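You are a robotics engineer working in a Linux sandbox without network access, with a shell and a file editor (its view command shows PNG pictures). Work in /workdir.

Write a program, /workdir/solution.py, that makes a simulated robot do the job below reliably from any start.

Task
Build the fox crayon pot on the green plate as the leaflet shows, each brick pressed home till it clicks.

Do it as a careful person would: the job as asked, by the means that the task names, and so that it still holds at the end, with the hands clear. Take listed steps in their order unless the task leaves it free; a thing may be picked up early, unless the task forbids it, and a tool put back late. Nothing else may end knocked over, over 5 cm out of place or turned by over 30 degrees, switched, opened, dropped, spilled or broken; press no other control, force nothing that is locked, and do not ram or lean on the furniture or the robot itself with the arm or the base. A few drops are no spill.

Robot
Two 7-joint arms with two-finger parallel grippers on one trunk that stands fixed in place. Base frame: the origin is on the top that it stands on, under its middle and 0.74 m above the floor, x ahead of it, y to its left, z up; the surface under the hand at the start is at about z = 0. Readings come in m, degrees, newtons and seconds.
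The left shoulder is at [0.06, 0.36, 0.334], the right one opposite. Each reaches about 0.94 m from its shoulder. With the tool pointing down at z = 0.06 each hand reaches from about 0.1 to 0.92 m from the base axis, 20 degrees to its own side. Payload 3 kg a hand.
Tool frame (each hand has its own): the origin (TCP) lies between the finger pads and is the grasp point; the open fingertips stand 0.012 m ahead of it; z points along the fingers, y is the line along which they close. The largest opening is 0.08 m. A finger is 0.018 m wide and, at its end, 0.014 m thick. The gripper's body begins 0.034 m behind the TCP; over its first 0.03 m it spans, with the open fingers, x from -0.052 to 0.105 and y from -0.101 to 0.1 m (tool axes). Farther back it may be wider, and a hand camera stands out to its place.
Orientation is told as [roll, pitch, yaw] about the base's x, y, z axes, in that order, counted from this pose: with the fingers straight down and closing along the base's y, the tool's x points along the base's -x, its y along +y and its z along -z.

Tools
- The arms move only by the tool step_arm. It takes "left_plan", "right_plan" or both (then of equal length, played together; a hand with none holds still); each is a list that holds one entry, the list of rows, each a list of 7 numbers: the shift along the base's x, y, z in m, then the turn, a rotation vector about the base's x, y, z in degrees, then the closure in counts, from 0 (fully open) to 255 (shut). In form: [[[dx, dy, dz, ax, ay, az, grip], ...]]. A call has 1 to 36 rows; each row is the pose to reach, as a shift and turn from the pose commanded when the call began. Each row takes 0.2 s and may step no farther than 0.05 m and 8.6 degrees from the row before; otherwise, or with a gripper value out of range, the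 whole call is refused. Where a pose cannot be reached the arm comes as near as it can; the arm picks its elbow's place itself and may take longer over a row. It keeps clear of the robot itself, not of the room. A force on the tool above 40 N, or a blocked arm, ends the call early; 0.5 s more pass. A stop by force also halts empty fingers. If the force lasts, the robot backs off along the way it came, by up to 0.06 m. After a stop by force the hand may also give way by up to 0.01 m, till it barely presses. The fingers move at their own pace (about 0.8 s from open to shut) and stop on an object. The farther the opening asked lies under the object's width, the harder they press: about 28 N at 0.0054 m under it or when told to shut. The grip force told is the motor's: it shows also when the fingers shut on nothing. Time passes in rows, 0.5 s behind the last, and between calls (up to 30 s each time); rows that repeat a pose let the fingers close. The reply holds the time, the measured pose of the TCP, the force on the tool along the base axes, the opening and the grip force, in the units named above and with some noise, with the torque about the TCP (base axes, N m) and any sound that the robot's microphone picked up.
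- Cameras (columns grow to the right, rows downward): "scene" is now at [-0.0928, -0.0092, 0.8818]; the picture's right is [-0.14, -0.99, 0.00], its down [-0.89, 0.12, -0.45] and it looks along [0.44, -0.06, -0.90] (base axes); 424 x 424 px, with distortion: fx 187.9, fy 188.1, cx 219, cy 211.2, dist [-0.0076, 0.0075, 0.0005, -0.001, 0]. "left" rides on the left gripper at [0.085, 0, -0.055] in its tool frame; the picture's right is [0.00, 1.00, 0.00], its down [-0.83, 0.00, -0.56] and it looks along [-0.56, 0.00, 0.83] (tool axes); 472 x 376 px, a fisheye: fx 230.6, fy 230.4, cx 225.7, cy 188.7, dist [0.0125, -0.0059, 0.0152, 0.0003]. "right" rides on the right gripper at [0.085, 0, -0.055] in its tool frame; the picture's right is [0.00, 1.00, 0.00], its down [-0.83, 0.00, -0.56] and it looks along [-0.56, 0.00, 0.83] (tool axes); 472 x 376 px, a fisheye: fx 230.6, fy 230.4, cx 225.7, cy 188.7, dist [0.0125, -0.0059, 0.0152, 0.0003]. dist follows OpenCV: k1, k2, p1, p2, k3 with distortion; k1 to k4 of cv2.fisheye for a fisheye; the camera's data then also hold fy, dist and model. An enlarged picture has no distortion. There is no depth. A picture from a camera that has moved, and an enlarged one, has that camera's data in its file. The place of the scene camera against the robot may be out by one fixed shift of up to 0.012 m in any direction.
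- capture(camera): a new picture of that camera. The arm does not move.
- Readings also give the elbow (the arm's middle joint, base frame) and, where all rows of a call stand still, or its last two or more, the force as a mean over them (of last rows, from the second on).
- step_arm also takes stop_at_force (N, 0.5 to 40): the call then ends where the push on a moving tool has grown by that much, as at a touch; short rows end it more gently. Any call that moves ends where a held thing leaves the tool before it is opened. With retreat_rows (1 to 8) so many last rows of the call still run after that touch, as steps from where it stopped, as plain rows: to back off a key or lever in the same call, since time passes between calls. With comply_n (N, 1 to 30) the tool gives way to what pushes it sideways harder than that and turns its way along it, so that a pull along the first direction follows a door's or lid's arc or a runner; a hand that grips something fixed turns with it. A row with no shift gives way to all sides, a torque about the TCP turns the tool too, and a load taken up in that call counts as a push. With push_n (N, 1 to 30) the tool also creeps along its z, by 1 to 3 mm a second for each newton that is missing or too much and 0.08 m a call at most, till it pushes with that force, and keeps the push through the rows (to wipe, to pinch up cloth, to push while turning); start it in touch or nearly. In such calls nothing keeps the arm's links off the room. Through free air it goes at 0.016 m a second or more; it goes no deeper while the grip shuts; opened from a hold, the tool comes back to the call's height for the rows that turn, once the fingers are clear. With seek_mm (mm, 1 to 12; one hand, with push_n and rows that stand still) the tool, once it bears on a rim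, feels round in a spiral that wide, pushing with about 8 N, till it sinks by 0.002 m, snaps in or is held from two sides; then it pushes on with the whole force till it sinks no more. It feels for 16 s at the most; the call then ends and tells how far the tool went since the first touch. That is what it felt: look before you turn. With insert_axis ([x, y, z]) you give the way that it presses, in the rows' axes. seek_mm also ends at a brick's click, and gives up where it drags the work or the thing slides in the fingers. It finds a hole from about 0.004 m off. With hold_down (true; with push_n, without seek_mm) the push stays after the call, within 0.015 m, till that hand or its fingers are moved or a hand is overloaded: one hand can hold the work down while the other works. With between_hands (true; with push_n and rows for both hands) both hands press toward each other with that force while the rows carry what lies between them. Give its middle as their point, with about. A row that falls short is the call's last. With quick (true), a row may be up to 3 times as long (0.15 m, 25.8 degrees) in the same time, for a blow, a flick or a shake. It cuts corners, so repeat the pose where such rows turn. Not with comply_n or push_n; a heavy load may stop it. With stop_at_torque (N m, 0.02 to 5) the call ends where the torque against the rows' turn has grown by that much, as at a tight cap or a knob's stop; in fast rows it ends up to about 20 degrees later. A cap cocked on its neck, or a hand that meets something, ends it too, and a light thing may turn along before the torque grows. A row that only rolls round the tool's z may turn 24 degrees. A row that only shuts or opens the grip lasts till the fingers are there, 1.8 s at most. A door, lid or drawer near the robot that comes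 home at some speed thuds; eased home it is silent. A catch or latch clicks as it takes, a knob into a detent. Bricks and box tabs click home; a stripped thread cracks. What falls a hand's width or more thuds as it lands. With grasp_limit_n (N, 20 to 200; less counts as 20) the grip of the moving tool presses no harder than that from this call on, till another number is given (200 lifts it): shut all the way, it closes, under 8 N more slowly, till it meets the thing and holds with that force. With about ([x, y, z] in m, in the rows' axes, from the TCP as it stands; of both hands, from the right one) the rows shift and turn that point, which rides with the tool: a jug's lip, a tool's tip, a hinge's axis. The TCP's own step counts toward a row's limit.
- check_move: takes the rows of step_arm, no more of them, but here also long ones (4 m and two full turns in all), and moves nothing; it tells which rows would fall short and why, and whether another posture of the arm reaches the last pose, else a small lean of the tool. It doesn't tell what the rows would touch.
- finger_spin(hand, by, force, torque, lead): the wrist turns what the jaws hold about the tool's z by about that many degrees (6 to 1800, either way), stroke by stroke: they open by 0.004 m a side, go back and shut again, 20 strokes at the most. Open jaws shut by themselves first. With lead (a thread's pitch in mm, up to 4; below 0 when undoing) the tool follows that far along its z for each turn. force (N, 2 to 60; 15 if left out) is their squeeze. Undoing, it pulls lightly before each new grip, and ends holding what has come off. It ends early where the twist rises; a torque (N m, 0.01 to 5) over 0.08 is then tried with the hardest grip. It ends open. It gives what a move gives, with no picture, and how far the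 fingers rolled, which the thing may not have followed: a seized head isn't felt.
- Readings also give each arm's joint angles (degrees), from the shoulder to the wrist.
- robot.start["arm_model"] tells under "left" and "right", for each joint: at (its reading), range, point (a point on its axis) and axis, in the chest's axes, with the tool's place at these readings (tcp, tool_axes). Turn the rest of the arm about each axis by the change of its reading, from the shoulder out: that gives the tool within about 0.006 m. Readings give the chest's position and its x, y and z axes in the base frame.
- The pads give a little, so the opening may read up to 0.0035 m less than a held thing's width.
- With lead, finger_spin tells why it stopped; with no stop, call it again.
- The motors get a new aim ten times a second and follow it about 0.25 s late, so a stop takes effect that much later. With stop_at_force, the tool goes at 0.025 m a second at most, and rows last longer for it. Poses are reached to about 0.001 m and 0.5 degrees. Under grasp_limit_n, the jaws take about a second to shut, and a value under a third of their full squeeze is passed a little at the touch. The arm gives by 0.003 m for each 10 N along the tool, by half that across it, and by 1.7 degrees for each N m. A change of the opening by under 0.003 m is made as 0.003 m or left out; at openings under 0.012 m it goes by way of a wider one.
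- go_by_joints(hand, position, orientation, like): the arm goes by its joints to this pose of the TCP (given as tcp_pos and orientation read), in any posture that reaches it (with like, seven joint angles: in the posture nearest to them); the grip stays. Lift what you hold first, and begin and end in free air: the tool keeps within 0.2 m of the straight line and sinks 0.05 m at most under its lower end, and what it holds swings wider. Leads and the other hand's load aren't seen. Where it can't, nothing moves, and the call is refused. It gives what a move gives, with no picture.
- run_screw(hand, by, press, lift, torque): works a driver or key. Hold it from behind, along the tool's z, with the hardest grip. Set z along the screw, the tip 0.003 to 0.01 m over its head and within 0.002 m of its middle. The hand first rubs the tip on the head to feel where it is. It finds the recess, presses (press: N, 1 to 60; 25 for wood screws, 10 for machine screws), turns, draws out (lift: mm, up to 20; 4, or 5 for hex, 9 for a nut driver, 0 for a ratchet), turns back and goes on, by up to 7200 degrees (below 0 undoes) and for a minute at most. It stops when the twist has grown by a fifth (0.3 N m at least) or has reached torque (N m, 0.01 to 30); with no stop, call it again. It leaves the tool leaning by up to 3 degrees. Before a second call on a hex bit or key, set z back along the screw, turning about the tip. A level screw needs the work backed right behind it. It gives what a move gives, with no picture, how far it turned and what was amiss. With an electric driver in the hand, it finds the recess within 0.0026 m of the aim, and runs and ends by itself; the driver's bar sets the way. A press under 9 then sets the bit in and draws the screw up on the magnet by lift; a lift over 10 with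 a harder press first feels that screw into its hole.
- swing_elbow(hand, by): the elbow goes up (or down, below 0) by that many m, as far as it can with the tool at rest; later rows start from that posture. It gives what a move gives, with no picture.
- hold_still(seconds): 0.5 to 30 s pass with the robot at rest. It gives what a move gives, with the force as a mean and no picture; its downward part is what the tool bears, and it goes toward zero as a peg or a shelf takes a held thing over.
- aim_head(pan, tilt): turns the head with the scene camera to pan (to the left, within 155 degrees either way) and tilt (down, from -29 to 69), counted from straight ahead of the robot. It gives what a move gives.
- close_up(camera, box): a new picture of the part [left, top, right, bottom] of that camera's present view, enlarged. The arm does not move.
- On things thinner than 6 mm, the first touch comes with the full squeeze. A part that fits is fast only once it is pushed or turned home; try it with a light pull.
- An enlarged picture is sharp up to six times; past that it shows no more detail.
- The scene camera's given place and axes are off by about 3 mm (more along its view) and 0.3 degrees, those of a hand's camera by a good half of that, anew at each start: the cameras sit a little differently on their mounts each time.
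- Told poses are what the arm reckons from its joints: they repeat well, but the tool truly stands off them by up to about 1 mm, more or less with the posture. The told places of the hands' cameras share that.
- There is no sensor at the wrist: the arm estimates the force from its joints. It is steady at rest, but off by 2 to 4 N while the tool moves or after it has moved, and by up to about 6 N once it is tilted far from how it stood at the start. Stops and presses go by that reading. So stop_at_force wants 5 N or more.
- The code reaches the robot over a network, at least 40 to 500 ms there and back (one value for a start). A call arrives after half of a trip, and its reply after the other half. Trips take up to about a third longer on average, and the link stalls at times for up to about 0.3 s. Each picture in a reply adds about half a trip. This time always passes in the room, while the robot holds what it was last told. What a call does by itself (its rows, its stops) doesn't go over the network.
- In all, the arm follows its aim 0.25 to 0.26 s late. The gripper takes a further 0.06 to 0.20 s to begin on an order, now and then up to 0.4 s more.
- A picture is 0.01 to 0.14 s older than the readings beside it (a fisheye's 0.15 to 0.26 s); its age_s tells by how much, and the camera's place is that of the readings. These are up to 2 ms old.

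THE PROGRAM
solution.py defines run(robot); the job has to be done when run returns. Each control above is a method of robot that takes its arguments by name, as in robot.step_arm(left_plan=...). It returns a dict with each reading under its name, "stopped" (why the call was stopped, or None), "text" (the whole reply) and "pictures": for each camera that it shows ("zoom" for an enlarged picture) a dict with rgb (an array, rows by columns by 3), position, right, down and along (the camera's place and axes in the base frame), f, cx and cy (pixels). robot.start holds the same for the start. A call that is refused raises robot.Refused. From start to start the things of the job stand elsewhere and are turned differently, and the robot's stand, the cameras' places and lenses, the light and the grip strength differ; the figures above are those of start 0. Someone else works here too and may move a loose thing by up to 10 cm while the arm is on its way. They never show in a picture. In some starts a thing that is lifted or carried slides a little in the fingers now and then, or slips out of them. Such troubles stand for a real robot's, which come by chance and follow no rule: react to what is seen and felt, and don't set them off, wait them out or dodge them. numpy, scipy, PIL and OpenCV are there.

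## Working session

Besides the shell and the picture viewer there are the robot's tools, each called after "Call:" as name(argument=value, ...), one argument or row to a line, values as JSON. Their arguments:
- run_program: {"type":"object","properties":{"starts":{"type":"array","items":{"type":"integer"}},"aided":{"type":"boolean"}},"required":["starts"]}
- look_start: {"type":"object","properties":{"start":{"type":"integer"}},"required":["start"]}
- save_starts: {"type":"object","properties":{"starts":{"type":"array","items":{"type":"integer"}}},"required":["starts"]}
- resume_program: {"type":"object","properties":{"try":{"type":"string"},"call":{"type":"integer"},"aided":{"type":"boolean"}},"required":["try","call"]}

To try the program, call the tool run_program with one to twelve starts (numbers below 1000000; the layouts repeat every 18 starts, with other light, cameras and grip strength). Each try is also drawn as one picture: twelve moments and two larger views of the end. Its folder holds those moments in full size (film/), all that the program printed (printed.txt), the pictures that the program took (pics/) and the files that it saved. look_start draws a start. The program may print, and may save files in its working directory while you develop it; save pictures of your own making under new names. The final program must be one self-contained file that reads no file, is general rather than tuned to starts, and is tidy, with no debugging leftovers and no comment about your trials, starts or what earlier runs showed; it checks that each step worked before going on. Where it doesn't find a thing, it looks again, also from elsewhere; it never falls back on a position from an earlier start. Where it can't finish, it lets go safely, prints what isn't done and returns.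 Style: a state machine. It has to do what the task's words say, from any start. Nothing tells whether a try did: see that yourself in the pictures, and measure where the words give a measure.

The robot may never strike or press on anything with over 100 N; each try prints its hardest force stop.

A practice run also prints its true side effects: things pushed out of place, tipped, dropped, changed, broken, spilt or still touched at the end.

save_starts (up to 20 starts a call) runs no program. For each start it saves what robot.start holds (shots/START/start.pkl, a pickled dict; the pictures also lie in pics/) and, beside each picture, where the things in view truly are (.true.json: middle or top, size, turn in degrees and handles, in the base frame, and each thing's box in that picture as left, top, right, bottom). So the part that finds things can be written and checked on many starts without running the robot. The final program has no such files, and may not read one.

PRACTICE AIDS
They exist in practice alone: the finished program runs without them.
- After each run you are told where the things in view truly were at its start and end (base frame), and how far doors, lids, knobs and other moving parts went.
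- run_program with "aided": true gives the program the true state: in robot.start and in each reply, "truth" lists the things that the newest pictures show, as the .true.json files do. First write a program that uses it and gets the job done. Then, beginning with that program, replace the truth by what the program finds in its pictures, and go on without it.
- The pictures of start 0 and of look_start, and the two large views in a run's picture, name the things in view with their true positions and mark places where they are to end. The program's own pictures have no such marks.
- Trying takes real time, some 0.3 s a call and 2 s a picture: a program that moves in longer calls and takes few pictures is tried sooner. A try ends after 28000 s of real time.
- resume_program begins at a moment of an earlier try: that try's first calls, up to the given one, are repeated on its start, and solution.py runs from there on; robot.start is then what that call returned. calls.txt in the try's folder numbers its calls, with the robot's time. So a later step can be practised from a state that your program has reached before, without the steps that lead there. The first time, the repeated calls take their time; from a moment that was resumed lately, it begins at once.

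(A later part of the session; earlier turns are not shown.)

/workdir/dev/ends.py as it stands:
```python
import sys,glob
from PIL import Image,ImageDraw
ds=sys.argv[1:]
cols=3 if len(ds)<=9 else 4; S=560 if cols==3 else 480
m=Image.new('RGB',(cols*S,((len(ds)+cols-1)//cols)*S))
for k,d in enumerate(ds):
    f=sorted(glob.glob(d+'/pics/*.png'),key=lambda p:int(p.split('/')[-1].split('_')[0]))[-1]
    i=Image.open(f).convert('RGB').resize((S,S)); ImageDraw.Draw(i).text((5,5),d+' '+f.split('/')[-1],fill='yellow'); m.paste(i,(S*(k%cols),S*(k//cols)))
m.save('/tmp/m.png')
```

View /tmp/m.png

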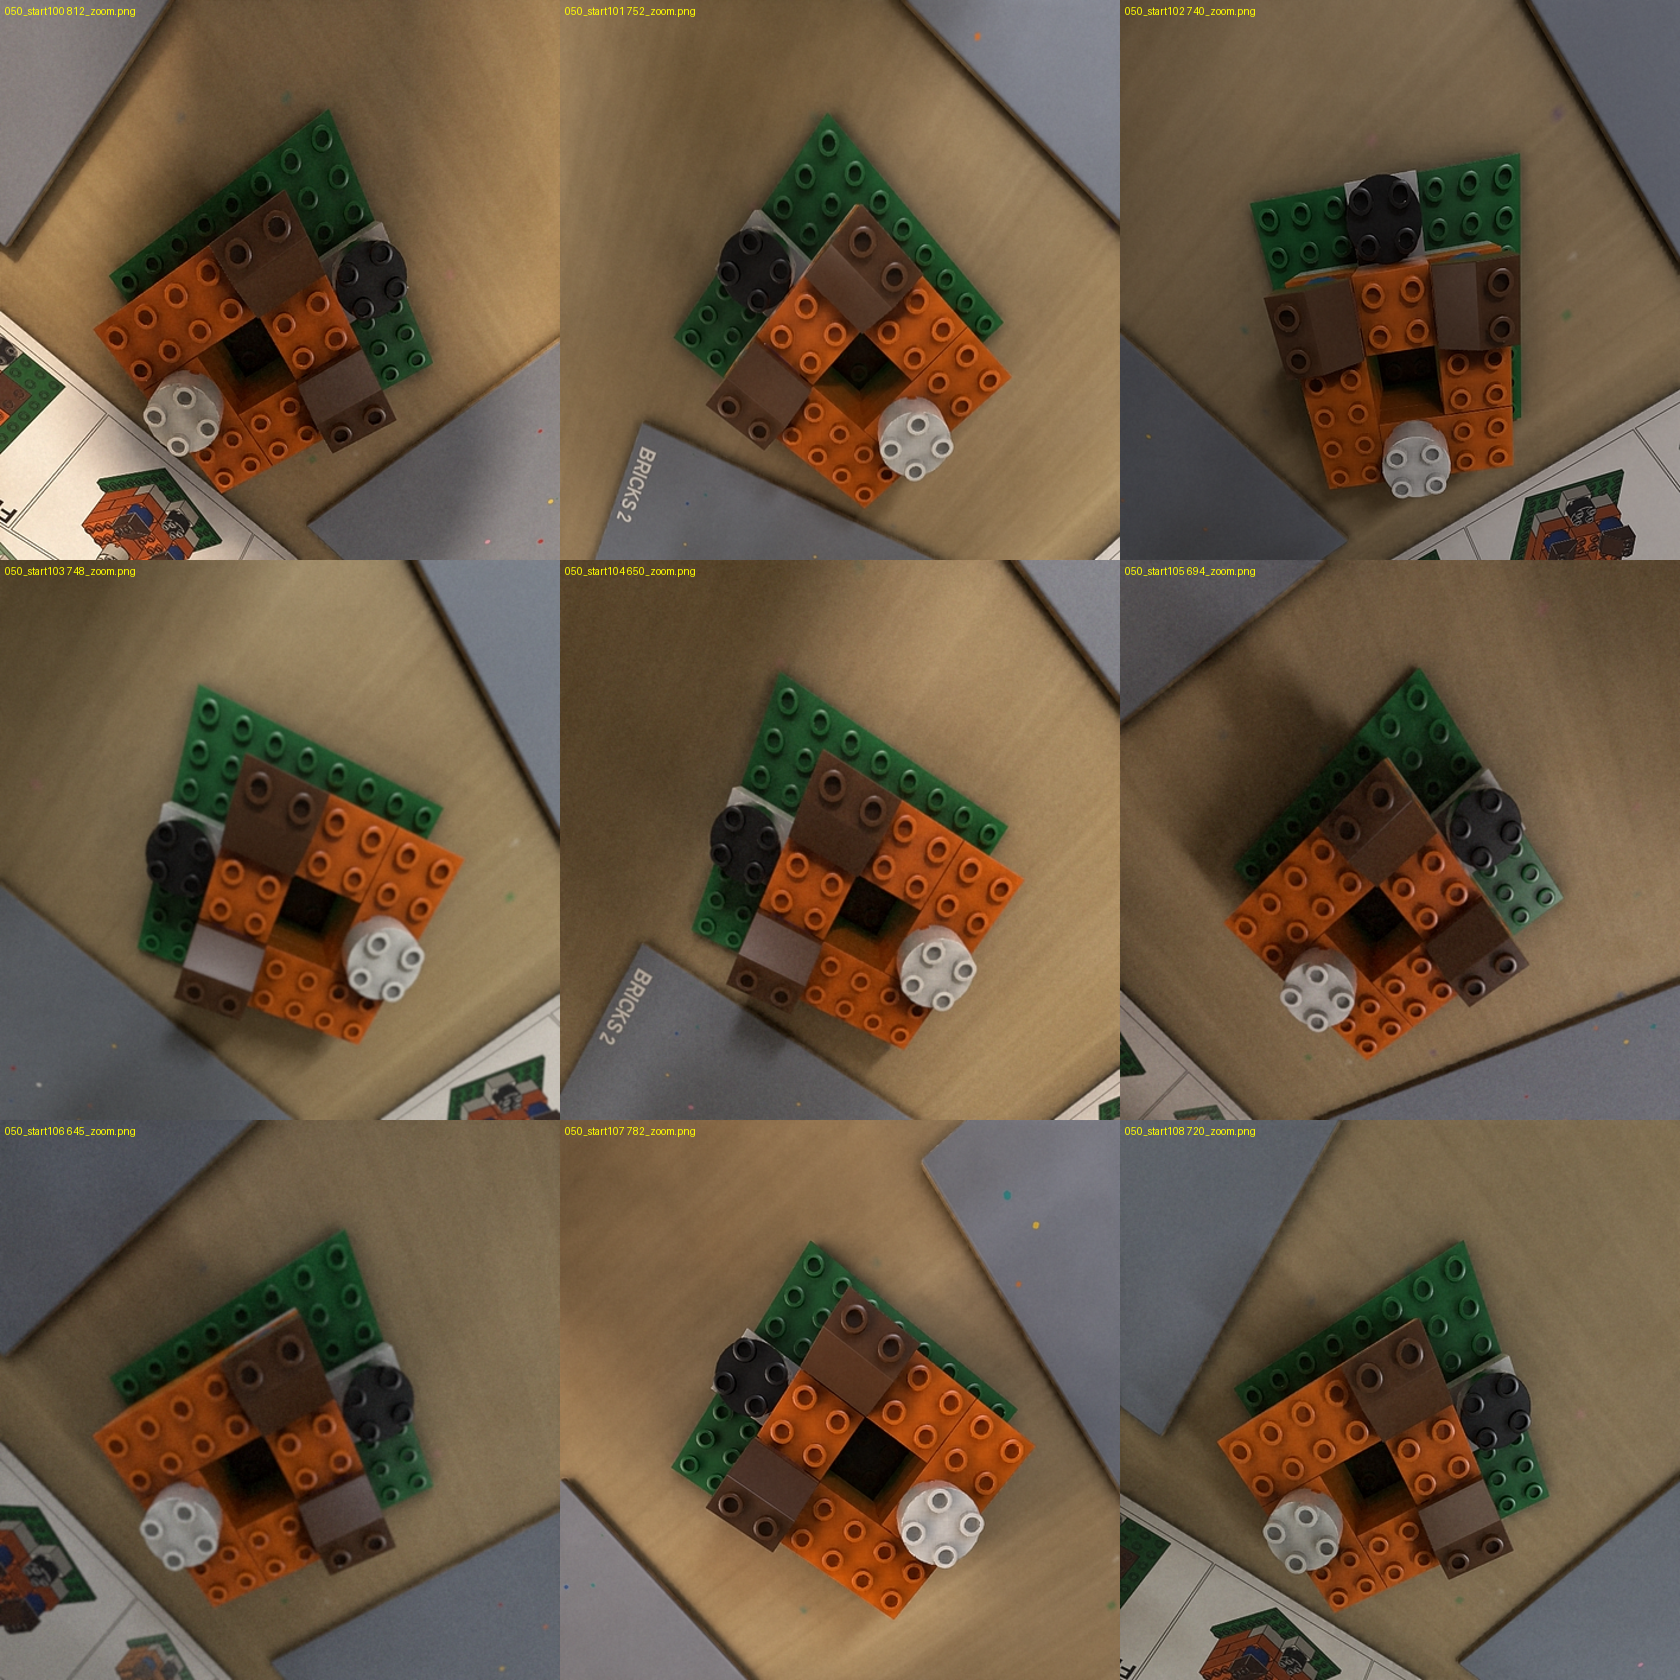

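View /workdir/runs/050_start107/film.png

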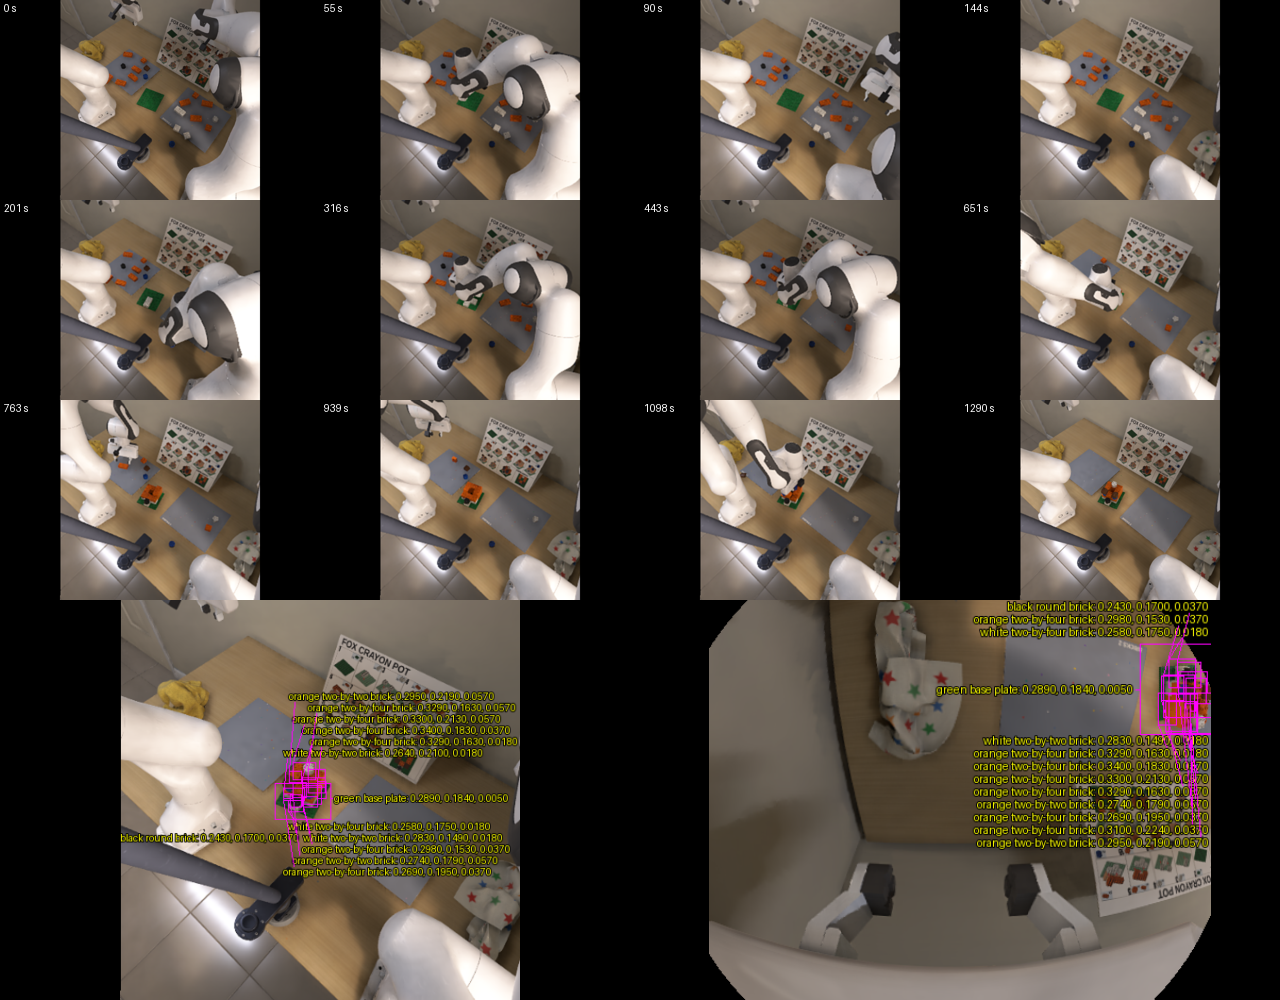

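Call:
run_program(
  starts=[109,110,111,112,113,114,115,116,117],
)

```text
start 109: the program ran to its end; ended at 1035 s after 631 calls; force stops 0; side effects: none; picture: runs/051_start109/film.png
truly, at the start (base frame, m): green base plate middle [0.278, 0.03, 0.005], turned 120.0 degrees; white two-by-four brick middle [0.353, -0.171, 0.018], turned 63.0 degrees; white two-by-two brick middle [0.472, -0.199, 0.018], turned -114.0 degrees; white two-by-two brick middle [0.169, -0.236, 0.012], turned -150.0 degrees; orange two-by-two brick middle [0.46, -0.362, 0.018], turned -63.0 degrees; orange two-by-four brick middle [0.443, -0.13, 0.018], turned 133.0 degrees; orange two-by-four brick middle [0.295, 0.185, 0.018], turned 103.0 degrees; orange two-by-four brick middle [0.348, -0.28, 0.018], turned 116.0 degrees; orange two-by-four brick middle [0.453, 0.221, 0.018], turned -84.0 degrees; orange two-by-four brick middle [0.224, 0.212, 0.018], turned 173.0 degrees; orange two-by-four brick middle [0.471, -0.277, 0.018], turned -92.0 degrees; black round brick middle [0.468, 0.348, 0.018], turned -161.0 degrees; orange two-by-two brick middle [0.287, 0.354, 0.018], turned -114.0 degrees; orange two-by-four brick middle [0.262, 0.416, 0.018], turned -174.0 degrees; orange two-by-four brick middle [0.373, 0.259, 0.018], turned 90.0 degrees; orange two-by-two brick middle [0.261, -0.363, 0.018], turned 15.0 degrees
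truly, at the end (base frame, m): green base plate middle [0.282, 0.034, 0.005], turned 118.0 degrees; white two-by-four brick middle [0.254, 0.018, 0.018], turned 28.0 degrees; white two-by-two brick middle [0.253, 0.054, 0.018], turned 28.0 degrees; white two-by-two brick middle [0.284, -0.002, 0.018], turned -62.0 degrees; orange two-by-two brick middle [0.281, 0.07, 0.018], turned -62.0 degrees; orange two-by-four brick middle [0.298, 0.006, 0.037], turned 28.0 degrees; orange two-by-four brick middle [0.326, 0.021, 0.018], turned 28.0 degrees; orange two-by-four brick middle [0.261, 0.04, 0.037], turned 118.0 degrees; orange two-by-four brick middle [0.326, 0.021, 0.057], turned -152.0 degrees; orange two-by-four brick middle [0.332, 0.043, 0.037], turned -62.0 degrees; orange two-by-four brick middle [0.295, 0.077, 0.037], turned -152.0 degrees; black round brick middle [0.24, 0.011, 0.037], turned 118.0 degrees; orange two-by-two brick middle [0.281, 0.069, 0.057], turned 28.0 degrees; orange two-by-four brick middle [0.317, 0.071, 0.057], turned 119.0 degrees; orange two-by-four brick middle [0.317, 0.071, 0.018], turned 118.0 degrees; orange two-by-two brick middle [0.268, 0.026, 0.057], turned -152.0 degrees
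The fox crayon pot is built.

start 110: the program ran to its end; ended at 938 s after 680 calls; force stops 0; side effects: none; picture: runs/051_start110/film.png
truly, at the start (base frame, m): green base plate middle [0.37, 0.087, 0.005], turned -92.0 degrees; white two-by-four brick middle [0.46, -0.097, 0.018], turned -102.0 degrees; white two-by-two brick middle [0.319, -0.31, 0.018], turned -136.0 degrees; white two-by-two brick middle [0.266, -0.033, 0.015], turned -17.0 degrees; orange two-by-two brick middle [0.389, -0.086, 0.018], turned -24.0 degrees; orange two-by-four brick middle [0.455, -0.189, 0.018], turned -69.0 degrees; orange two-by-four brick middle [0.318, 0.274, 0.018], turned -91.0 degrees; orange two-by-four brick middle [0.378, -0.175, 0.018], turned -88.0 degrees; orange two-by-four brick middle [0.235, 0.336, 0.018], turned 45.0 degrees; orange two-by-four brick middle [0.246, 0.258, 0.018], turned -164.0 degrees; orange two-by-four brick middle [0.316, -0.17, 0.018], turned -67.0 degrees; black round brick middle [0.439, 0.26, 0.018], turned 33.0 degrees; orange two-by-two brick middle [0.432, 0.325, 0.018], turned 36.0 degrees; orange two-by-four brick middle [0.304, 0.378, 0.018], turned 87.0 degrees; orange two-by-four brick middle [0.38, 0.303, 0.018], turned 93.0 degrees; orange two-by-two brick middle [0.227, -0.235, 0.018], turned 81.0 degrees
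truly, at the end (base frame, m): green base plate middle [0.383, 0.092, 0.005], turned -90.0 degrees; white two-by-four brick middle [0.351, 0.092, 0.018], turned -180.0 degrees; white two-by-two brick middle [0.367, 0.06, 0.018], turned -90.0 degrees; white two-by-two brick middle [0.366, 0.124, 0.018], turned 0.0 degrees; orange two-by-two brick middle [0.398, 0.124, 0.018], turned -180.0 degrees; orange two-by-four brick middle [0.415, 0.06, 0.057], turned 0.0 degrees; orange two-by-four brick middle [0.367, 0.108, 0.037], turned -90.0 degrees; orange two-by-four brick middle [0.431, 0.108, 0.018], turned -90.0 degrees; orange two-by-four brick middle [0.431, 0.108, 0.057], turned 90.0 degrees; orange two-by-four brick middle [0.431, 0.076, 0.037], turned -90.0 degrees; orange two-by-four brick middle [0.415, 0.06, 0.018], turned 0.0 degrees; black round brick middle [0.335, 0.092, 0.037], turned 90.0 degrees; orange two-by-two brick middle [0.399, 0.124, 0.057], turned 90.0 degrees; orange two-by-four brick middle [0.415, 0.124, 0.037], turned -180.0 degrees; orange two-by-four brick middle [0.383, 0.06, 0.037], turned -180.0 degrees; orange two-by-two brick middle [0.367, 0.092, 0.057], turned 0.0 degrees
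The fox crayon pot is built.

start 111: the program ran to its end; ended at 977 s after 621 calls; force stops 0; side effects: none; picture: runs/051_start111/film.png
truly, at the start (base frame, m): green base plate middle [0.34, 0.167, 0.005], turned -87.0 degrees; white two-by-four brick middle [0.424, 0.014, 0.018], turned -116.0 degrees; white two-by-two brick middle [0.322, -0.001, 0.018], turned 128.0 degrees; white two-by-two brick middle [0.16, -0.021, 0.012], turned -151.0 degrees; orange two-by-two brick middle [0.318, -0.095, 0.018], turned 159.0 degrees; orange two-by-four brick middle [0.446, -0.18, 0.018], turned -31.0 degrees; orange two-by-four brick middle [0.309, 0.445, 0.018], turned 88.0 degrees; orange two-by-four brick middle [0.353, -0.161, 0.018], turned 147.0 degrees; orange two-by-four brick middle [0.205, 0.559, 0.016], turned -55.0 degrees; orange two-by-four brick middle [0.229, 0.372, 0.018], turned 5.0 degrees; orange two-by-four brick middle [0.471, -0.111, 0.018], turned 174.0 degrees; black round brick middle [0.382, 0.564, 0.018], turned 141.0 degrees; orange two-by-two brick middle [0.434, 0.325, 0.018], turned 81.0 degrees; orange two-by-four brick middle [0.329, 0.541, 0.018], turned 87.0 degrees; orange two-by-four brick middle [0.368, 0.363, 0.018], turned -104.0 degrees; orange two-by-two brick middle [0.219, -0.229, 0.018], turned -85.0 degrees
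truly, at the end (base frame, m): green base plate middle [0.349, 0.162, 0.005], turned -86.0 degrees; white two-by-four brick middle [0.317, 0.16, 0.018], turned 4.0 degrees; white two-by-two brick middle [0.331, 0.193, 0.018], turned -176.0 degrees; white two-by-two brick middle [0.335, 0.129, 0.018], turned -87.0 degrees; orange two-by-two brick middle [0.363, 0.195, 0.057], turned -86.0 degrees; orange two-by-four brick middle [0.379, 0.196, 0.037], turned 4.0 degrees; orange two-by-four brick middle [0.398, 0.149, 0.037], turned 93.0 degrees; orange two-by-four brick middle [0.351, 0.13, 0.037], turned -176.0 degrees; orange two-by-four brick middle [0.383, 0.132, 0.057], turned 4.0 degrees; orange two-by-four brick middle [0.396, 0.181, 0.057], turned -86.0 degrees; orange two-by-four brick middle [0.396, 0.181, 0.018], turned -87.0 degrees; black round brick middle [0.301, 0.159, 0.037], turned -177.0 degrees; orange two-by-two brick middle [0.363, 0.195, 0.018], turned 94.0 degrees; orange two-by-four brick middle [0.332, 0.177, 0.037], turned 94.0 degrees; orange two-by-four brick middle [0.383, 0.132, 0.018], turned 4.0 degrees; orange two-by-two brick middle [0.333, 0.161, 0.057], turned 4.0 degrees
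The fox crayon pot is built.

start 112: the program ran to its end; ended at 866 s after 615 calls; force stops 0; side effects: none; picture: runs/051_start112/film.png
truly, at the start (base frame, m): green base plate middle [0.39, -0.009, 0.005], turned 179.0 degrees; white two-by-four brick middle [0.317, -0.215, 0.018], turned 90.0 degrees; white two-by-two brick middle [0.411, -0.225, 0.018], turned 88.0 degrees; white two-by-two brick middle [0.241, -0.133, 0.015], turned 12.0 degrees; orange two-by-two brick middle [0.407, -0.172, 0.018], turned 152.0 degrees; orange two-by-four brick middle [0.345, -0.39, 0.018], turned -155.0 degrees; orange two-by-four brick middle [0.472, 0.239, 0.018], turned -128.0 degrees; orange two-by-four brick middle [0.448, -0.314, 0.018], turned 167.0 degrees; orange two-by-four brick middle [0.256, 0.265, 0.018], turned 92.0 degrees; orange two-by-four brick middle [0.239, 0.164, 0.018], turned -119.0 degrees; orange two-by-four brick middle [0.318, -0.31, 0.018], turned -89.0 degrees; black round brick middle [0.311, 0.125, 0.018], turned 136.0 degrees; orange two-by-two brick middle [0.327, 0.197, 0.018], turned -15.0 degrees; orange two-by-four brick middle [0.315, 0.33, 0.018], turned -88.0 degrees; orange two-by-four brick middle [0.394, 0.115, 0.018], turned -65.0 degrees; orange two-by-two brick middle [0.43, -0.395, 0.018], turned -84.0 degrees
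truly, at the end (base frame, m): green base plate middle [0.407, -0.006, 0.005], turned -180.0 degrees; white two-by-four brick middle [0.375, -0.006, 0.018], turned -180.0 degrees; white two-by-two brick middle [0.391, -0.038, 0.018], turned 90.0 degrees; white two-by-two brick middle [0.391, 0.026, 0.018], turned 0.0 degrees; orange two-by-two brick middle [0.423, 0.026, 0.018], turned -90.0 degrees; orange two-by-four brick middle [0.391, 0.01, 0.037], turned -90.0 degrees; orange two-by-four brick middle [0.439, -0.038, 0.057], turned -180.0 degrees; orange two-by-four brick middle [0.439, -0.038, 0.018], turned 180.0 degrees; orange two-by-four brick middle [0.455, 0.01, 0.057], turned 90.0 degrees; orange two-by-four brick middle [0.407, -0.038, 0.037], turned 180.0 degrees; orange two-by-four brick middle [0.439, 0.026, 0.037], turned 0.0 degrees; black round brick middle [0.359, -0.006, 0.037], turned 0.0 degrees; orange two-by-two brick middle [0.423, 0.026, 0.057], turned 90.0 degrees; orange two-by-four brick middle [0.455, -0.022, 0.037], turned -90.0 degrees; orange two-by-four brick middle [0.455, 0.01, 0.018], turned -90.0 degrees; orange two-by-two brick middle [0.391, -0.005, 0.057], turned 0.0 degrees
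The fox crayon pot is built.

start 113: the program ran to its end; ended at 980 s after 702 calls; force stops 0; side effects: none; picture: runs/051_start113/film.png
truly, at the start (base frame, m): green base plate middle [0.358, -0.061, 0.005], turned -153.0 degrees; white two-by-four brick middle [0.334, -0.38, 0.018], turned -52.0 degrees; white two-by-two brick middle [0.41, -0.423, 0.018], turned -108.0 degrees; white two-by-two brick middle [0.106, -0.216, 0.012], turned 92.0 degrees; orange two-by-two brick middle [0.355, -0.222, 0.018], turned -89.0 degrees; orange two-by-four brick middle [0.214, -0.408, 0.018], turned 6.0 degrees; orange two-by-four brick middle [0.472, 0.275, 0.018], turned -82.0 degrees; orange two-by-four brick middle [0.354, -0.3, 0.018], turned -89.0 degrees; orange two-by-four brick middle [0.293, 0.224, 0.018], turned 64.0 degrees; orange two-by-four brick middle [0.21, 0.162, 0.017], turned 115.0 degrees; orange two-by-four brick middle [0.432, -0.313, 0.018], turned -112.0 degrees; black round brick middle [0.416, 0.312, 0.018], turned -160.0 degrees; orange two-by-two brick middle [0.438, 0.193, 0.018], turned 105.0 degrees; orange two-by-four brick middle [0.316, 0.33, 0.018], turned -88.0 degrees; orange two-by-four brick middle [0.306, 0.131, 0.018], turned 86.0 degrees; orange two-by-two brick middle [0.25, -0.346, 0.018], turned 66.0 degrees
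truly, at the end (base frame, m): green base plate middle [0.368, -0.069, 0.005], turned -153.0 degrees; white two-by-four brick middle [0.34, -0.084, 0.018], turned -153.0 degrees; white two-by-two brick middle [0.339, -0.048, 0.018], turned -63.0 degrees; white two-by-two brick middle [0.368, -0.105, 0.018], turned -63.0 degrees; orange two-by-two brick middle [0.368, -0.033, 0.018], turned -153.0 degrees; orange two-by-four brick middle [0.403, -0.033, 0.057], turned -63.0 degrees; orange two-by-four brick middle [0.403, -0.033, 0.018], turned -63.0 degrees; orange two-by-four brick middle [0.383, -0.097, 0.037], turned -153.0 degrees; orange two-by-four brick middle [0.382, -0.026, 0.037], turned 27.0 degrees; orange two-by-four brick middle [0.411, -0.083, 0.057], turned 27.0 degrees; orange two-by-four brick middle [0.346, -0.062, 0.037], turned -63.0 degrees; black round brick middle [0.325, -0.091, 0.037], turned 117.0 degrees; orange two-by-two brick middle [0.368, -0.033, 0.057], turned -63.0 degrees; orange two-by-four brick middle [0.418, -0.061, 0.037], turned -63.0 degrees; orange two-by-four brick middle [0.411, -0.083, 0.018], turned 27.0 degrees; orange two-by-two brick middle [0.354, -0.076, 0.057], turned -153.0 degrees
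The fox crayon pot is built.

start 114: the program ran to its end; ended at 1041 s after 709 calls; force stops 3, the hardest at 46 N; side effects: none; picture: runs/051_start114/film.png
truly, at the start (base frame, m): green base plate middle [0.358, 0.159, 0.005], turned 151.0 degrees; white two-by-four brick middle [0.319, -0.013, 0.018], turned 89.0 degrees; white two-by-two brick middle [0.471, -0.048, 0.018], turned 3.0 degrees; white two-by-two brick middle [0.157, 0.061, 0.012], turned 130.0 degrees; orange two-by-two brick middle [0.466, 0.003, 0.018], turned -179.0 degrees; orange two-by-four brick middle [0.422, -0.227, 0.018], turned 113.0 degrees; orange two-by-four brick middle [0.261, 0.329, 0.018], turned 176.0 degrees; orange two-by-four brick middle [0.378, -0.075, 0.018], turned -88.0 degrees; orange two-by-four brick middle [0.229, 0.482, 0.018], turned 48.0 degrees; orange two-by-four brick middle [0.234, 0.394, 0.018], turned 146.0 degrees; orange two-by-four brick middle [0.369, -0.145, 0.018], turned 166.0 degrees; black round brick middle [0.379, 0.549, 0.018], turned -88.0 degrees; orange two-by-two brick middle [0.469, 0.32, 0.018], turned 159.0 degrees; orange two-by-four brick middle [0.316, 0.538, 0.018], turned -90.0 degrees; orange two-by-four brick middle [0.397, 0.363, 0.018], turned -27.0 degrees; orange two-by-two brick middle [0.219, -0.211, 0.018], turned 161.0 degrees
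truly, at the end (base frame, m): green base plate middle [0.377, 0.17, 0.005], turned 150.0 degrees; white two-by-four brick middle [0.349, 0.186, 0.018], turned 150.0 degrees; white two-by-two brick middle [0.347, 0.15, 0.018], turned -120.0 degrees; white two-by-two brick middle [0.379, 0.205, 0.018], turned 150.0 degrees; orange two-by-two brick middle [0.407, 0.189, 0.057], turned -30.0 degrees; orange two-by-four brick middle [0.421, 0.182, 0.038], turned 150.0 degrees; orange two-by-four brick middle [0.411, 0.132, 0.037], turned -120.0 degrees; orange two-by-four brick middle [0.427, 0.16, 0.018], turned -120.0 degrees; orange two-by-four brick middle [0.389, 0.126, 0.057], turned -30.0 degrees; orange two-by-four brick middle [0.427, 0.16, 0.057], turned 60.0 degrees; orange two-by-four brick middle [0.361, 0.142, 0.037], turned 150.0 degrees; black round brick middle [0.335, 0.194, 0.037], turned -120.0 degrees; orange two-by-two brick middle [0.407, 0.19, 0.018], turned 150.0 degrees; orange two-by-four brick middle [0.371, 0.192, 0.037], turned -120.0 degrees; orange two-by-four brick middle [0.389, 0.126, 0.018], turned -30.0 degrees; orange two-by-two brick middle [0.363, 0.178, 0.057], turned -120.0 degrees
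The fox crayon pot is built.

start 115: the program ran to its end; ended at 1276 s after 669 calls; force stops 2, the hardest at 46 N; side effects: none; picture: runs/051_start115/film.png
truly, at the start (base frame, m): green base plate middle [0.362, 0.021, 0.005], turned 111.0 degrees; white two-by-four brick middle [0.319, -0.194, 0.018], turned 146.0 degrees; white two-by-two brick middle [0.307, -0.285, 0.018], turned 8.0 degrees; white two-by-two brick middle [0.174, -0.148, 0.012], turned 107.0 degrees; orange two-by-two brick middle [0.389, -0.146, 0.018], turned 85.0 degrees; orange two-by-four brick middle [0.438, -0.215, 0.018], turned 86.0 degrees; orange two-by-four brick middle [0.343, 0.277, 0.018], turned 125.0 degrees; orange two-by-four brick middle [0.453, -0.369, 0.018], turned -71.0 degrees; orange two-by-four brick middle [0.439, 0.26, 0.018], turned -160.0 degrees; orange two-by-four brick middle [0.251, 0.303, 0.018], turned -114.0 degrees; orange two-by-four brick middle [0.378, -0.322, 0.018], turned -74.0 degrees; black round brick middle [0.394, 0.404, 0.018], turned 18.0 degrees; orange two-by-two brick middle [0.253, 0.216, 0.018], turned 15.0 degrees; orange two-by-four brick middle [0.319, 0.38, 0.018], turned -91.0 degrees; orange two-by-four brick middle [0.404, 0.164, 0.018], turned 110.0 degrees; orange two-by-two brick middle [0.218, -0.33, 0.018], turned 3.0 degrees
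truly, at the end (base frame, m): green base plate middle [0.37, 0.027, 0.005], turned 110.0 degrees; white two-by-four brick middle [0.34, 0.016, 0.018], turned 20.0 degrees; white two-by-two brick middle [0.366, -0.009, 0.018], turned 110.0 degrees; white two-by-two brick middle [0.344, 0.052, 0.018], turned -160.0 degrees; orange two-by-two brick middle [0.374, 0.063, 0.018], turned 20.0 degrees; orange two-by-four brick middle [0.41, 0.058, 0.018], turned 110.0 degrees; orange two-by-four brick middle [0.35, 0.037, 0.037], turned 110.0 degrees; orange two-by-four brick middle [0.421, 0.028, 0.037], turned -70.0 degrees; orange two-by-four brick middle [0.389, 0.068, 0.037], turned 20.0 degrees; orange two-by-four brick middle [0.41, 0.058, 0.057], turned 110.0 degrees; orange two-by-four brick middle [0.381, -0.003, 0.037], turned -160.0 degrees; black round brick middle [0.325, 0.011, 0.037], turned -70.0 degrees; orange two-by-two brick middle [0.374, 0.063, 0.057], turned -70.0 degrees; orange two-by-four brick middle [0.411, 0.008, 0.057], turned -160.0 degrees; orange two-by-four brick middle [0.411, 0.008, 0.018], turned 20.0 degrees; orange two-by-two brick middle [0.355, 0.022, 0.057], turned 110.0 degrees
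The fox crayon pot is built.

start 116: the program ran to its end; ended at 1105 s after 702 calls; force stops 0; side effects: none; picture: runs/051_start116/film.png
truly, at the start (base frame, m): green base plate middle [0.345, -0.061, 0.005], turned -86.0 degrees; white two-by-four brick middle [0.311, -0.431, 0.018], turned 89.0 degrees; white two-by-two brick middle [0.324, -0.332, 0.018], turned 146.0 degrees; white two-by-two brick middle [0.212, -0.273, 0.018], turned -96.0 degrees; orange two-by-two brick middle [0.442, -0.42, 0.018], turned -133.0 degrees; orange two-by-four brick middle [0.385, -0.404, 0.018], turned 96.0 degrees; orange two-by-four brick middle [0.411, 0.107, 0.018], turned -45.0 degrees; orange two-by-four brick middle [0.407, -0.31, 0.018], turned -139.0 degrees; orange two-by-four brick middle [0.314, 0.072, 0.018], turned 173.0 degrees; orange two-by-four brick middle [0.23, 0.098, 0.018], turned 123.0 degrees; orange two-by-four brick middle [0.43, -0.222, 0.018], turned 41.0 degrees; black round brick middle [0.378, 0.298, 0.018], turned -86.0 degrees; orange two-by-two brick middle [0.318, 0.206, 0.018], turned -91.0 degrees; orange two-by-four brick middle [0.316, 0.284, 0.018], turned -88.0 degrees; orange two-by-four brick middle [0.438, 0.235, 0.018], turned 97.0 degrees; orange two-by-two brick middle [0.233, -0.442, 0.018], turned 66.0 degrees
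truly, at the end (base frame, m): green base plate middle [0.358, -0.067, 0.005], turned -87.0 degrees; white two-by-four brick middle [0.326, -0.069, 0.018], turned -177.0 degrees; white two-by-two brick middle [0.34, -0.036, 0.018], turned -177.0 degrees; white two-by-two brick middle [0.344, -0.1, 0.018], turned 3.0 degrees; orange two-by-two brick middle [0.372, -0.034, 0.057], turned -177.0 degrees; orange two-by-four brick middle [0.405, -0.048, 0.057], turned 93.0 degrees; orange two-by-four brick middle [0.405, -0.048, 0.018], turned -87.0 degrees; orange two-by-four brick middle [0.407, -0.08, 0.037], turned -87.0 degrees; orange two-by-four brick middle [0.392, -0.097, 0.018], turned 3.0 degrees; orange two-by-four brick middle [0.36, -0.099, 0.037], turned 3.0 degrees; orange two-by-four brick middle [0.388, -0.033, 0.037], turned 3.0 degrees; black round brick middle [0.31, -0.07, 0.037], turned -177.0 degrees; orange two-by-two brick middle [0.372, -0.034, 0.018], turned -177.0 degrees; orange two-by-four brick middle [0.392, -0.097, 0.057], turned -177.0 degrees; orange two-by-four brick middle [0.341, -0.052, 0.037], turned 93.0 degrees; orange two-by-two brick middle [0.342, -0.068, 0.057], turned -87.0 degrees
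The fox crayon pot is built.

start 117: the program ran to its end; ended at 910 s after 623 calls; force stops 1, the hardest at 48 N; side effects: none; picture: runs/051_start117/film.png
truly, at the start (base frame, m): green base plate middle [0.283, -0.058, 0.005], turned 90.0 degrees; white two-by-four brick middle [0.317, -0.221, 0.018], turned 87.0 degrees; white two-by-two brick middle [0.321, -0.423, 0.018], turned 81.0 degrees; white two-by-two brick middle [0.26, -0.185, 0.018], turned -11.0 degrees; orange two-by-two brick middle [0.337, -0.306, 0.018], turned -100.0 degrees; orange two-by-four brick middle [0.465, -0.194, 0.018], turned 93.0 degrees; orange two-by-four brick middle [0.323, 0.161, 0.018], turned -90.0 degrees; orange two-by-four brick middle [0.439, -0.366, 0.018], turned -57.0 degrees; orange two-by-four brick middle [0.212, 0.237, 0.017], turned 45.0 degrees; orange two-by-four brick middle [0.205, 0.155, 0.016], turned -34.0 degrees; orange two-by-four brick middle [0.215, -0.324, 0.018], turned 162.0 degrees; black round brick middle [0.457, 0.173, 0.018], turned -98.0 degrees; orange two-by-two brick middle [0.391, 0.121, 0.018], turned -86.0 degrees; orange two-by-four brick middle [0.293, 0.254, 0.018], turned -128.0 degrees; orange two-by-four brick middle [0.384, 0.19, 0.018], turned 94.0 degrees; orange two-by-two brick middle [0.246, -0.389, 0.018], turned -87.0 degrees
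truly, at the end (base frame, m): green base plate middle [0.296, -0.055, 0.005], turned 89.0 degrees; white two-by-four brick middle [0.264, -0.055, 0.018], turned 179.0 degrees; white two-by-two brick middle [0.28, -0.087, 0.018], turned 179.0 degrees; white two-by-two brick middle [0.281, -0.023, 0.018], turned -1.0 degrees; orange two-by-two brick middle [0.313, -0.023, 0.057], turned -1.0 degrees; orange two-by-four brick middle [0.328, -0.087, 0.057], turned 179.0 degrees; orange two-by-four brick middle [0.328, -0.087, 0.018], turned -1.0 degrees; orange two-by-four brick middle [0.296, -0.087, 0.037], turned -1.0 degrees; orange two-by-four brick middle [0.345, -0.04, 0.057], turned 89.0 degrees; orange two-by-four brick middle [0.329, -0.023, 0.037], turned -1.0 degrees; orange two-by-four brick middle [0.344, -0.072, 0.037], turned -91.0 degrees; black round brick middle [0.248, -0.054, 0.037], turned 89.0 degrees; orange two-by-two brick middle [0.313, -0.023, 0.018], turned -1.0 degrees; orange two-by-four brick middle [0.281, -0.039, 0.037], turned -91.0 degrees; orange two-by-four brick middle [0.345, -0.04, 0.018], turned 89.0 degrees; orange two-by-two brick middle [0.28, -0.055, 0.057], turned 89.0 degrees
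The fox crayon pot is built.
```

```bash
cd /workdir/runs; python3 ../dev/ends.py 051_start1*; sed -n '150,175p' 051_start114/calls.txt | cut -c1-250; ls 051_start114; cat 051_start114/pics/$(ls 051_start114/pics | grep json | tail -1) | head -c 900
```

```text
150 193.0 s step_arm
151 193.1 s check_move
152 198.1 s step_arm
153 199.2 s step_arm
154 199.4 s close_up
155 202.2 s step_arm
156 202.3 s close_up
157 204.6 s step_arm
158 204.8 s close_up
159 206.6 s step_arm
160 207.8 s step_arm
161 209.4 s step_arm
162 209.6 s close_up
163 210.1 s check_move
164 215.1 s step_arm
165 216.6 s go_by_joints
166 216.8 s close_up
167 217.4 s check_move
168 217.5 s check_move
169 219.3 s step_arm
170 219.4 s close_up
171 219.7 s check_move
172 222.1 s step_arm
173 223.8 s step_arm
174 223.9 s check_move
175 226.9 s step_arm
calls.txt
film
film.png
pics
printed.txt
solution.py
{"position": [0.329, 0.1976, 0.2737], "right": [0.5136, 0.858, -0.0016], "down": [0.7083, -0.4229, 0.5653], "along": [0.4843, -0.2915, -0.8248], "f": 391.5, "cx": 235.1, "cy": 437.7, "age_s": 0.191}
```

View /tmp/m.png

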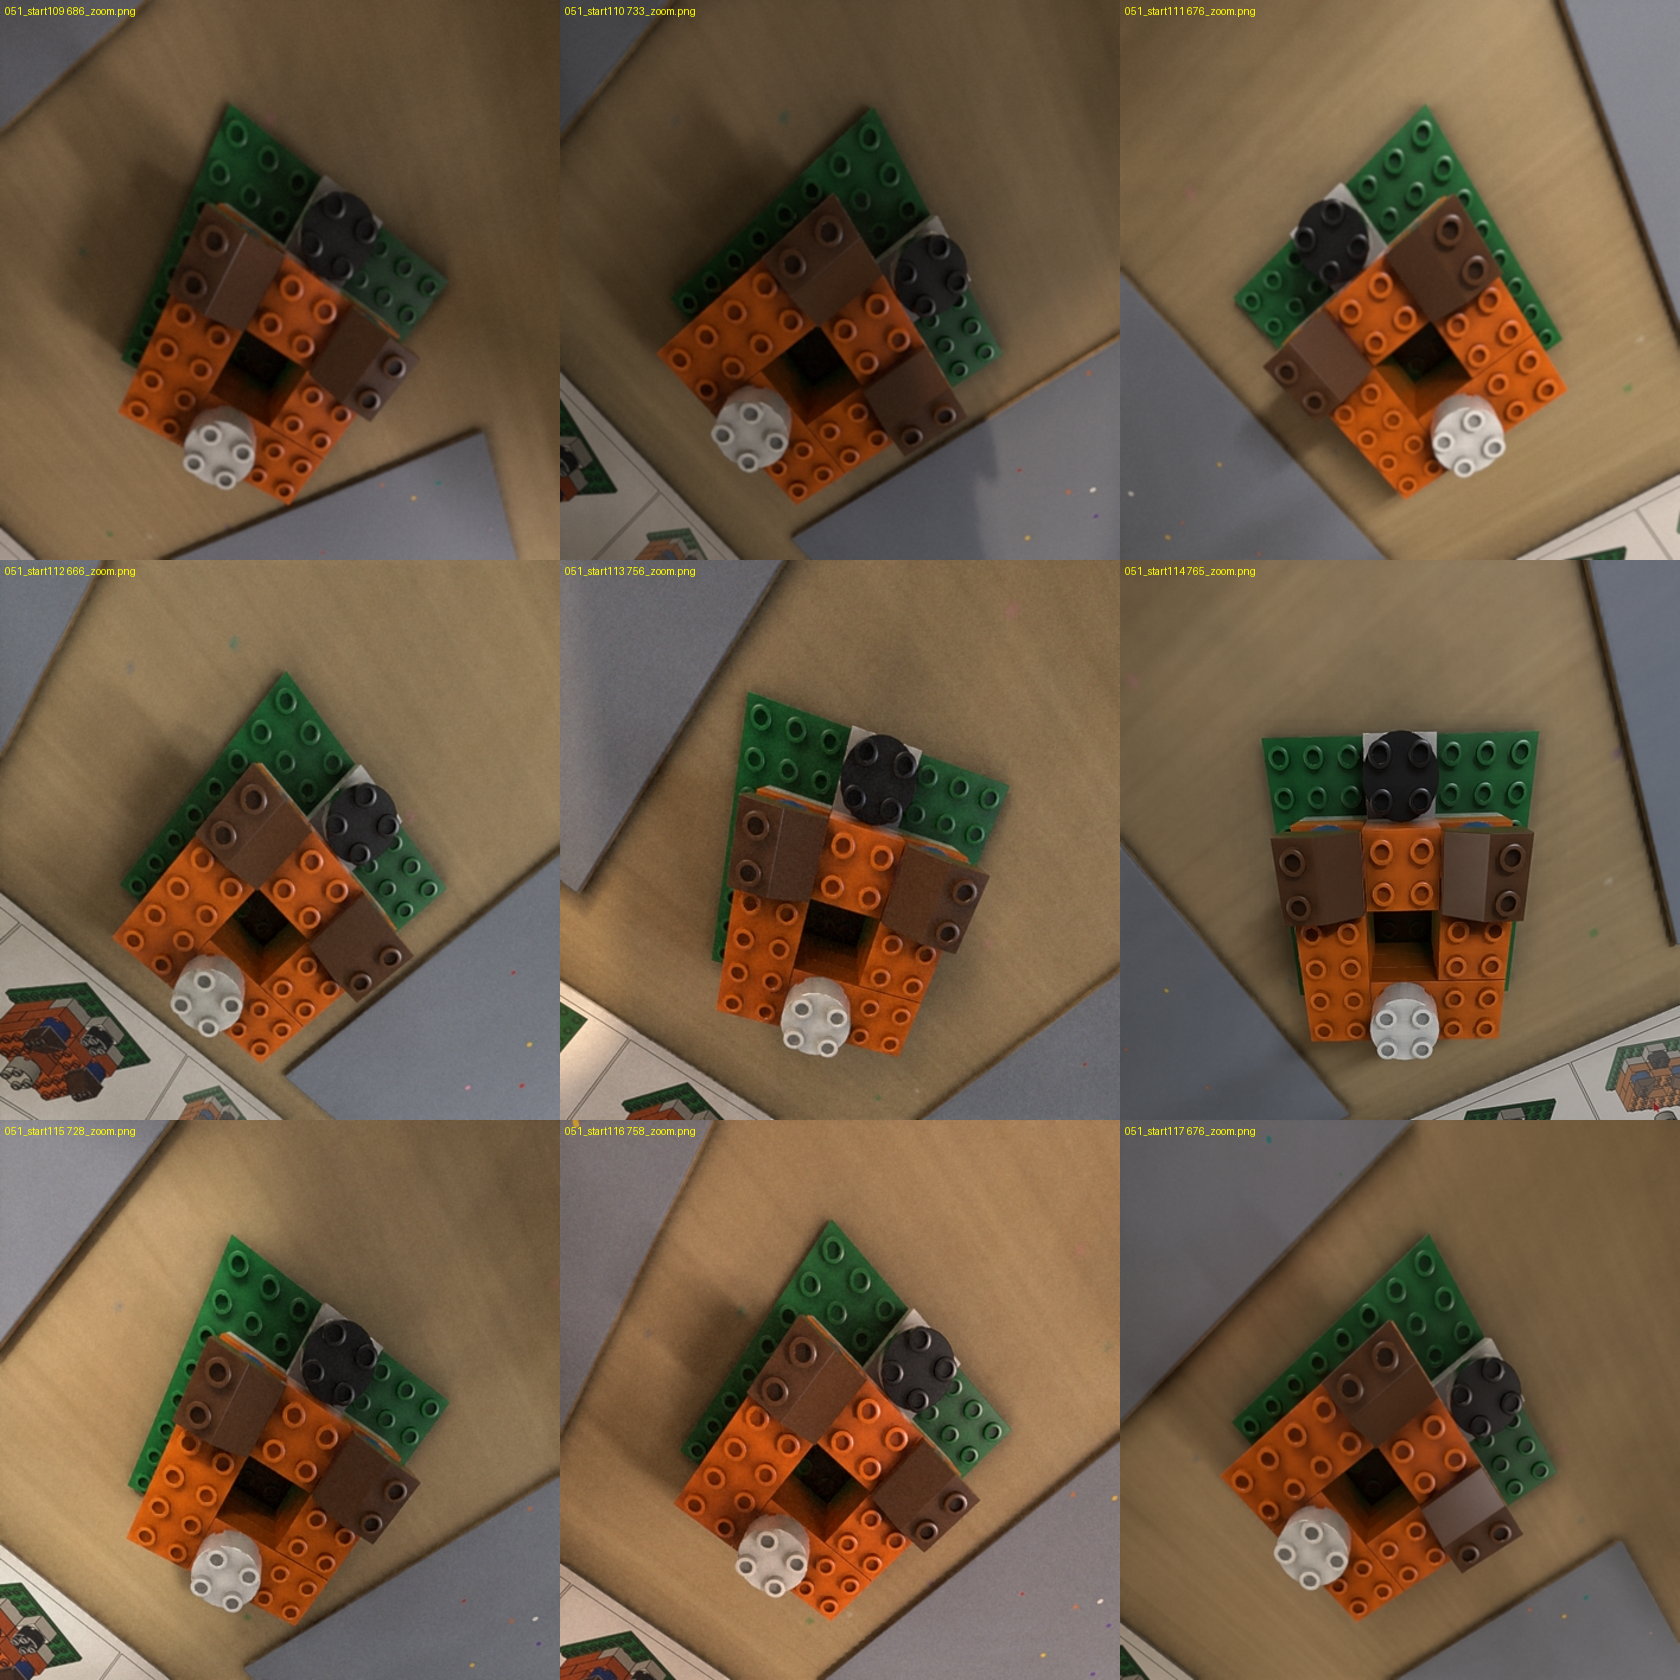

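```bash
cd /workdir; cmp solution.py dev/bak/final_050.py && echo same; wc -l solution.py; python3 -m py_compile solution.py && echo compiles; grep -nE "open\(|imwrite|pickle|truth|\.save\(|np\.load" solution.py; ls; ls -d */ | head -30; ls -dt runs/* tries/* 2>/dev/null | head -22
```

```text
same
2153 solution.py
compiles
__pycache__
dev
pics
runs
shots
solution.py
start0
__pycache__/
dev/
pics/
runs/
shots/
start0/
runs/051_start115
runs/051_start116
runs/051_start114
runs/051_start109
runs/051_start113
runs/051_start110
runs/051_start111
runs/051_start117
runs/051_start112
runs/050_start107
runs/050_start100
runs/050_start103
runs/050_start105
runs/050_start108
runs/050_start102
runs/050_start101
runs/050_start104
runs/050_start106
runs/049_start71
runs/049_start73
runs/049_start82
runs/048_start68
```

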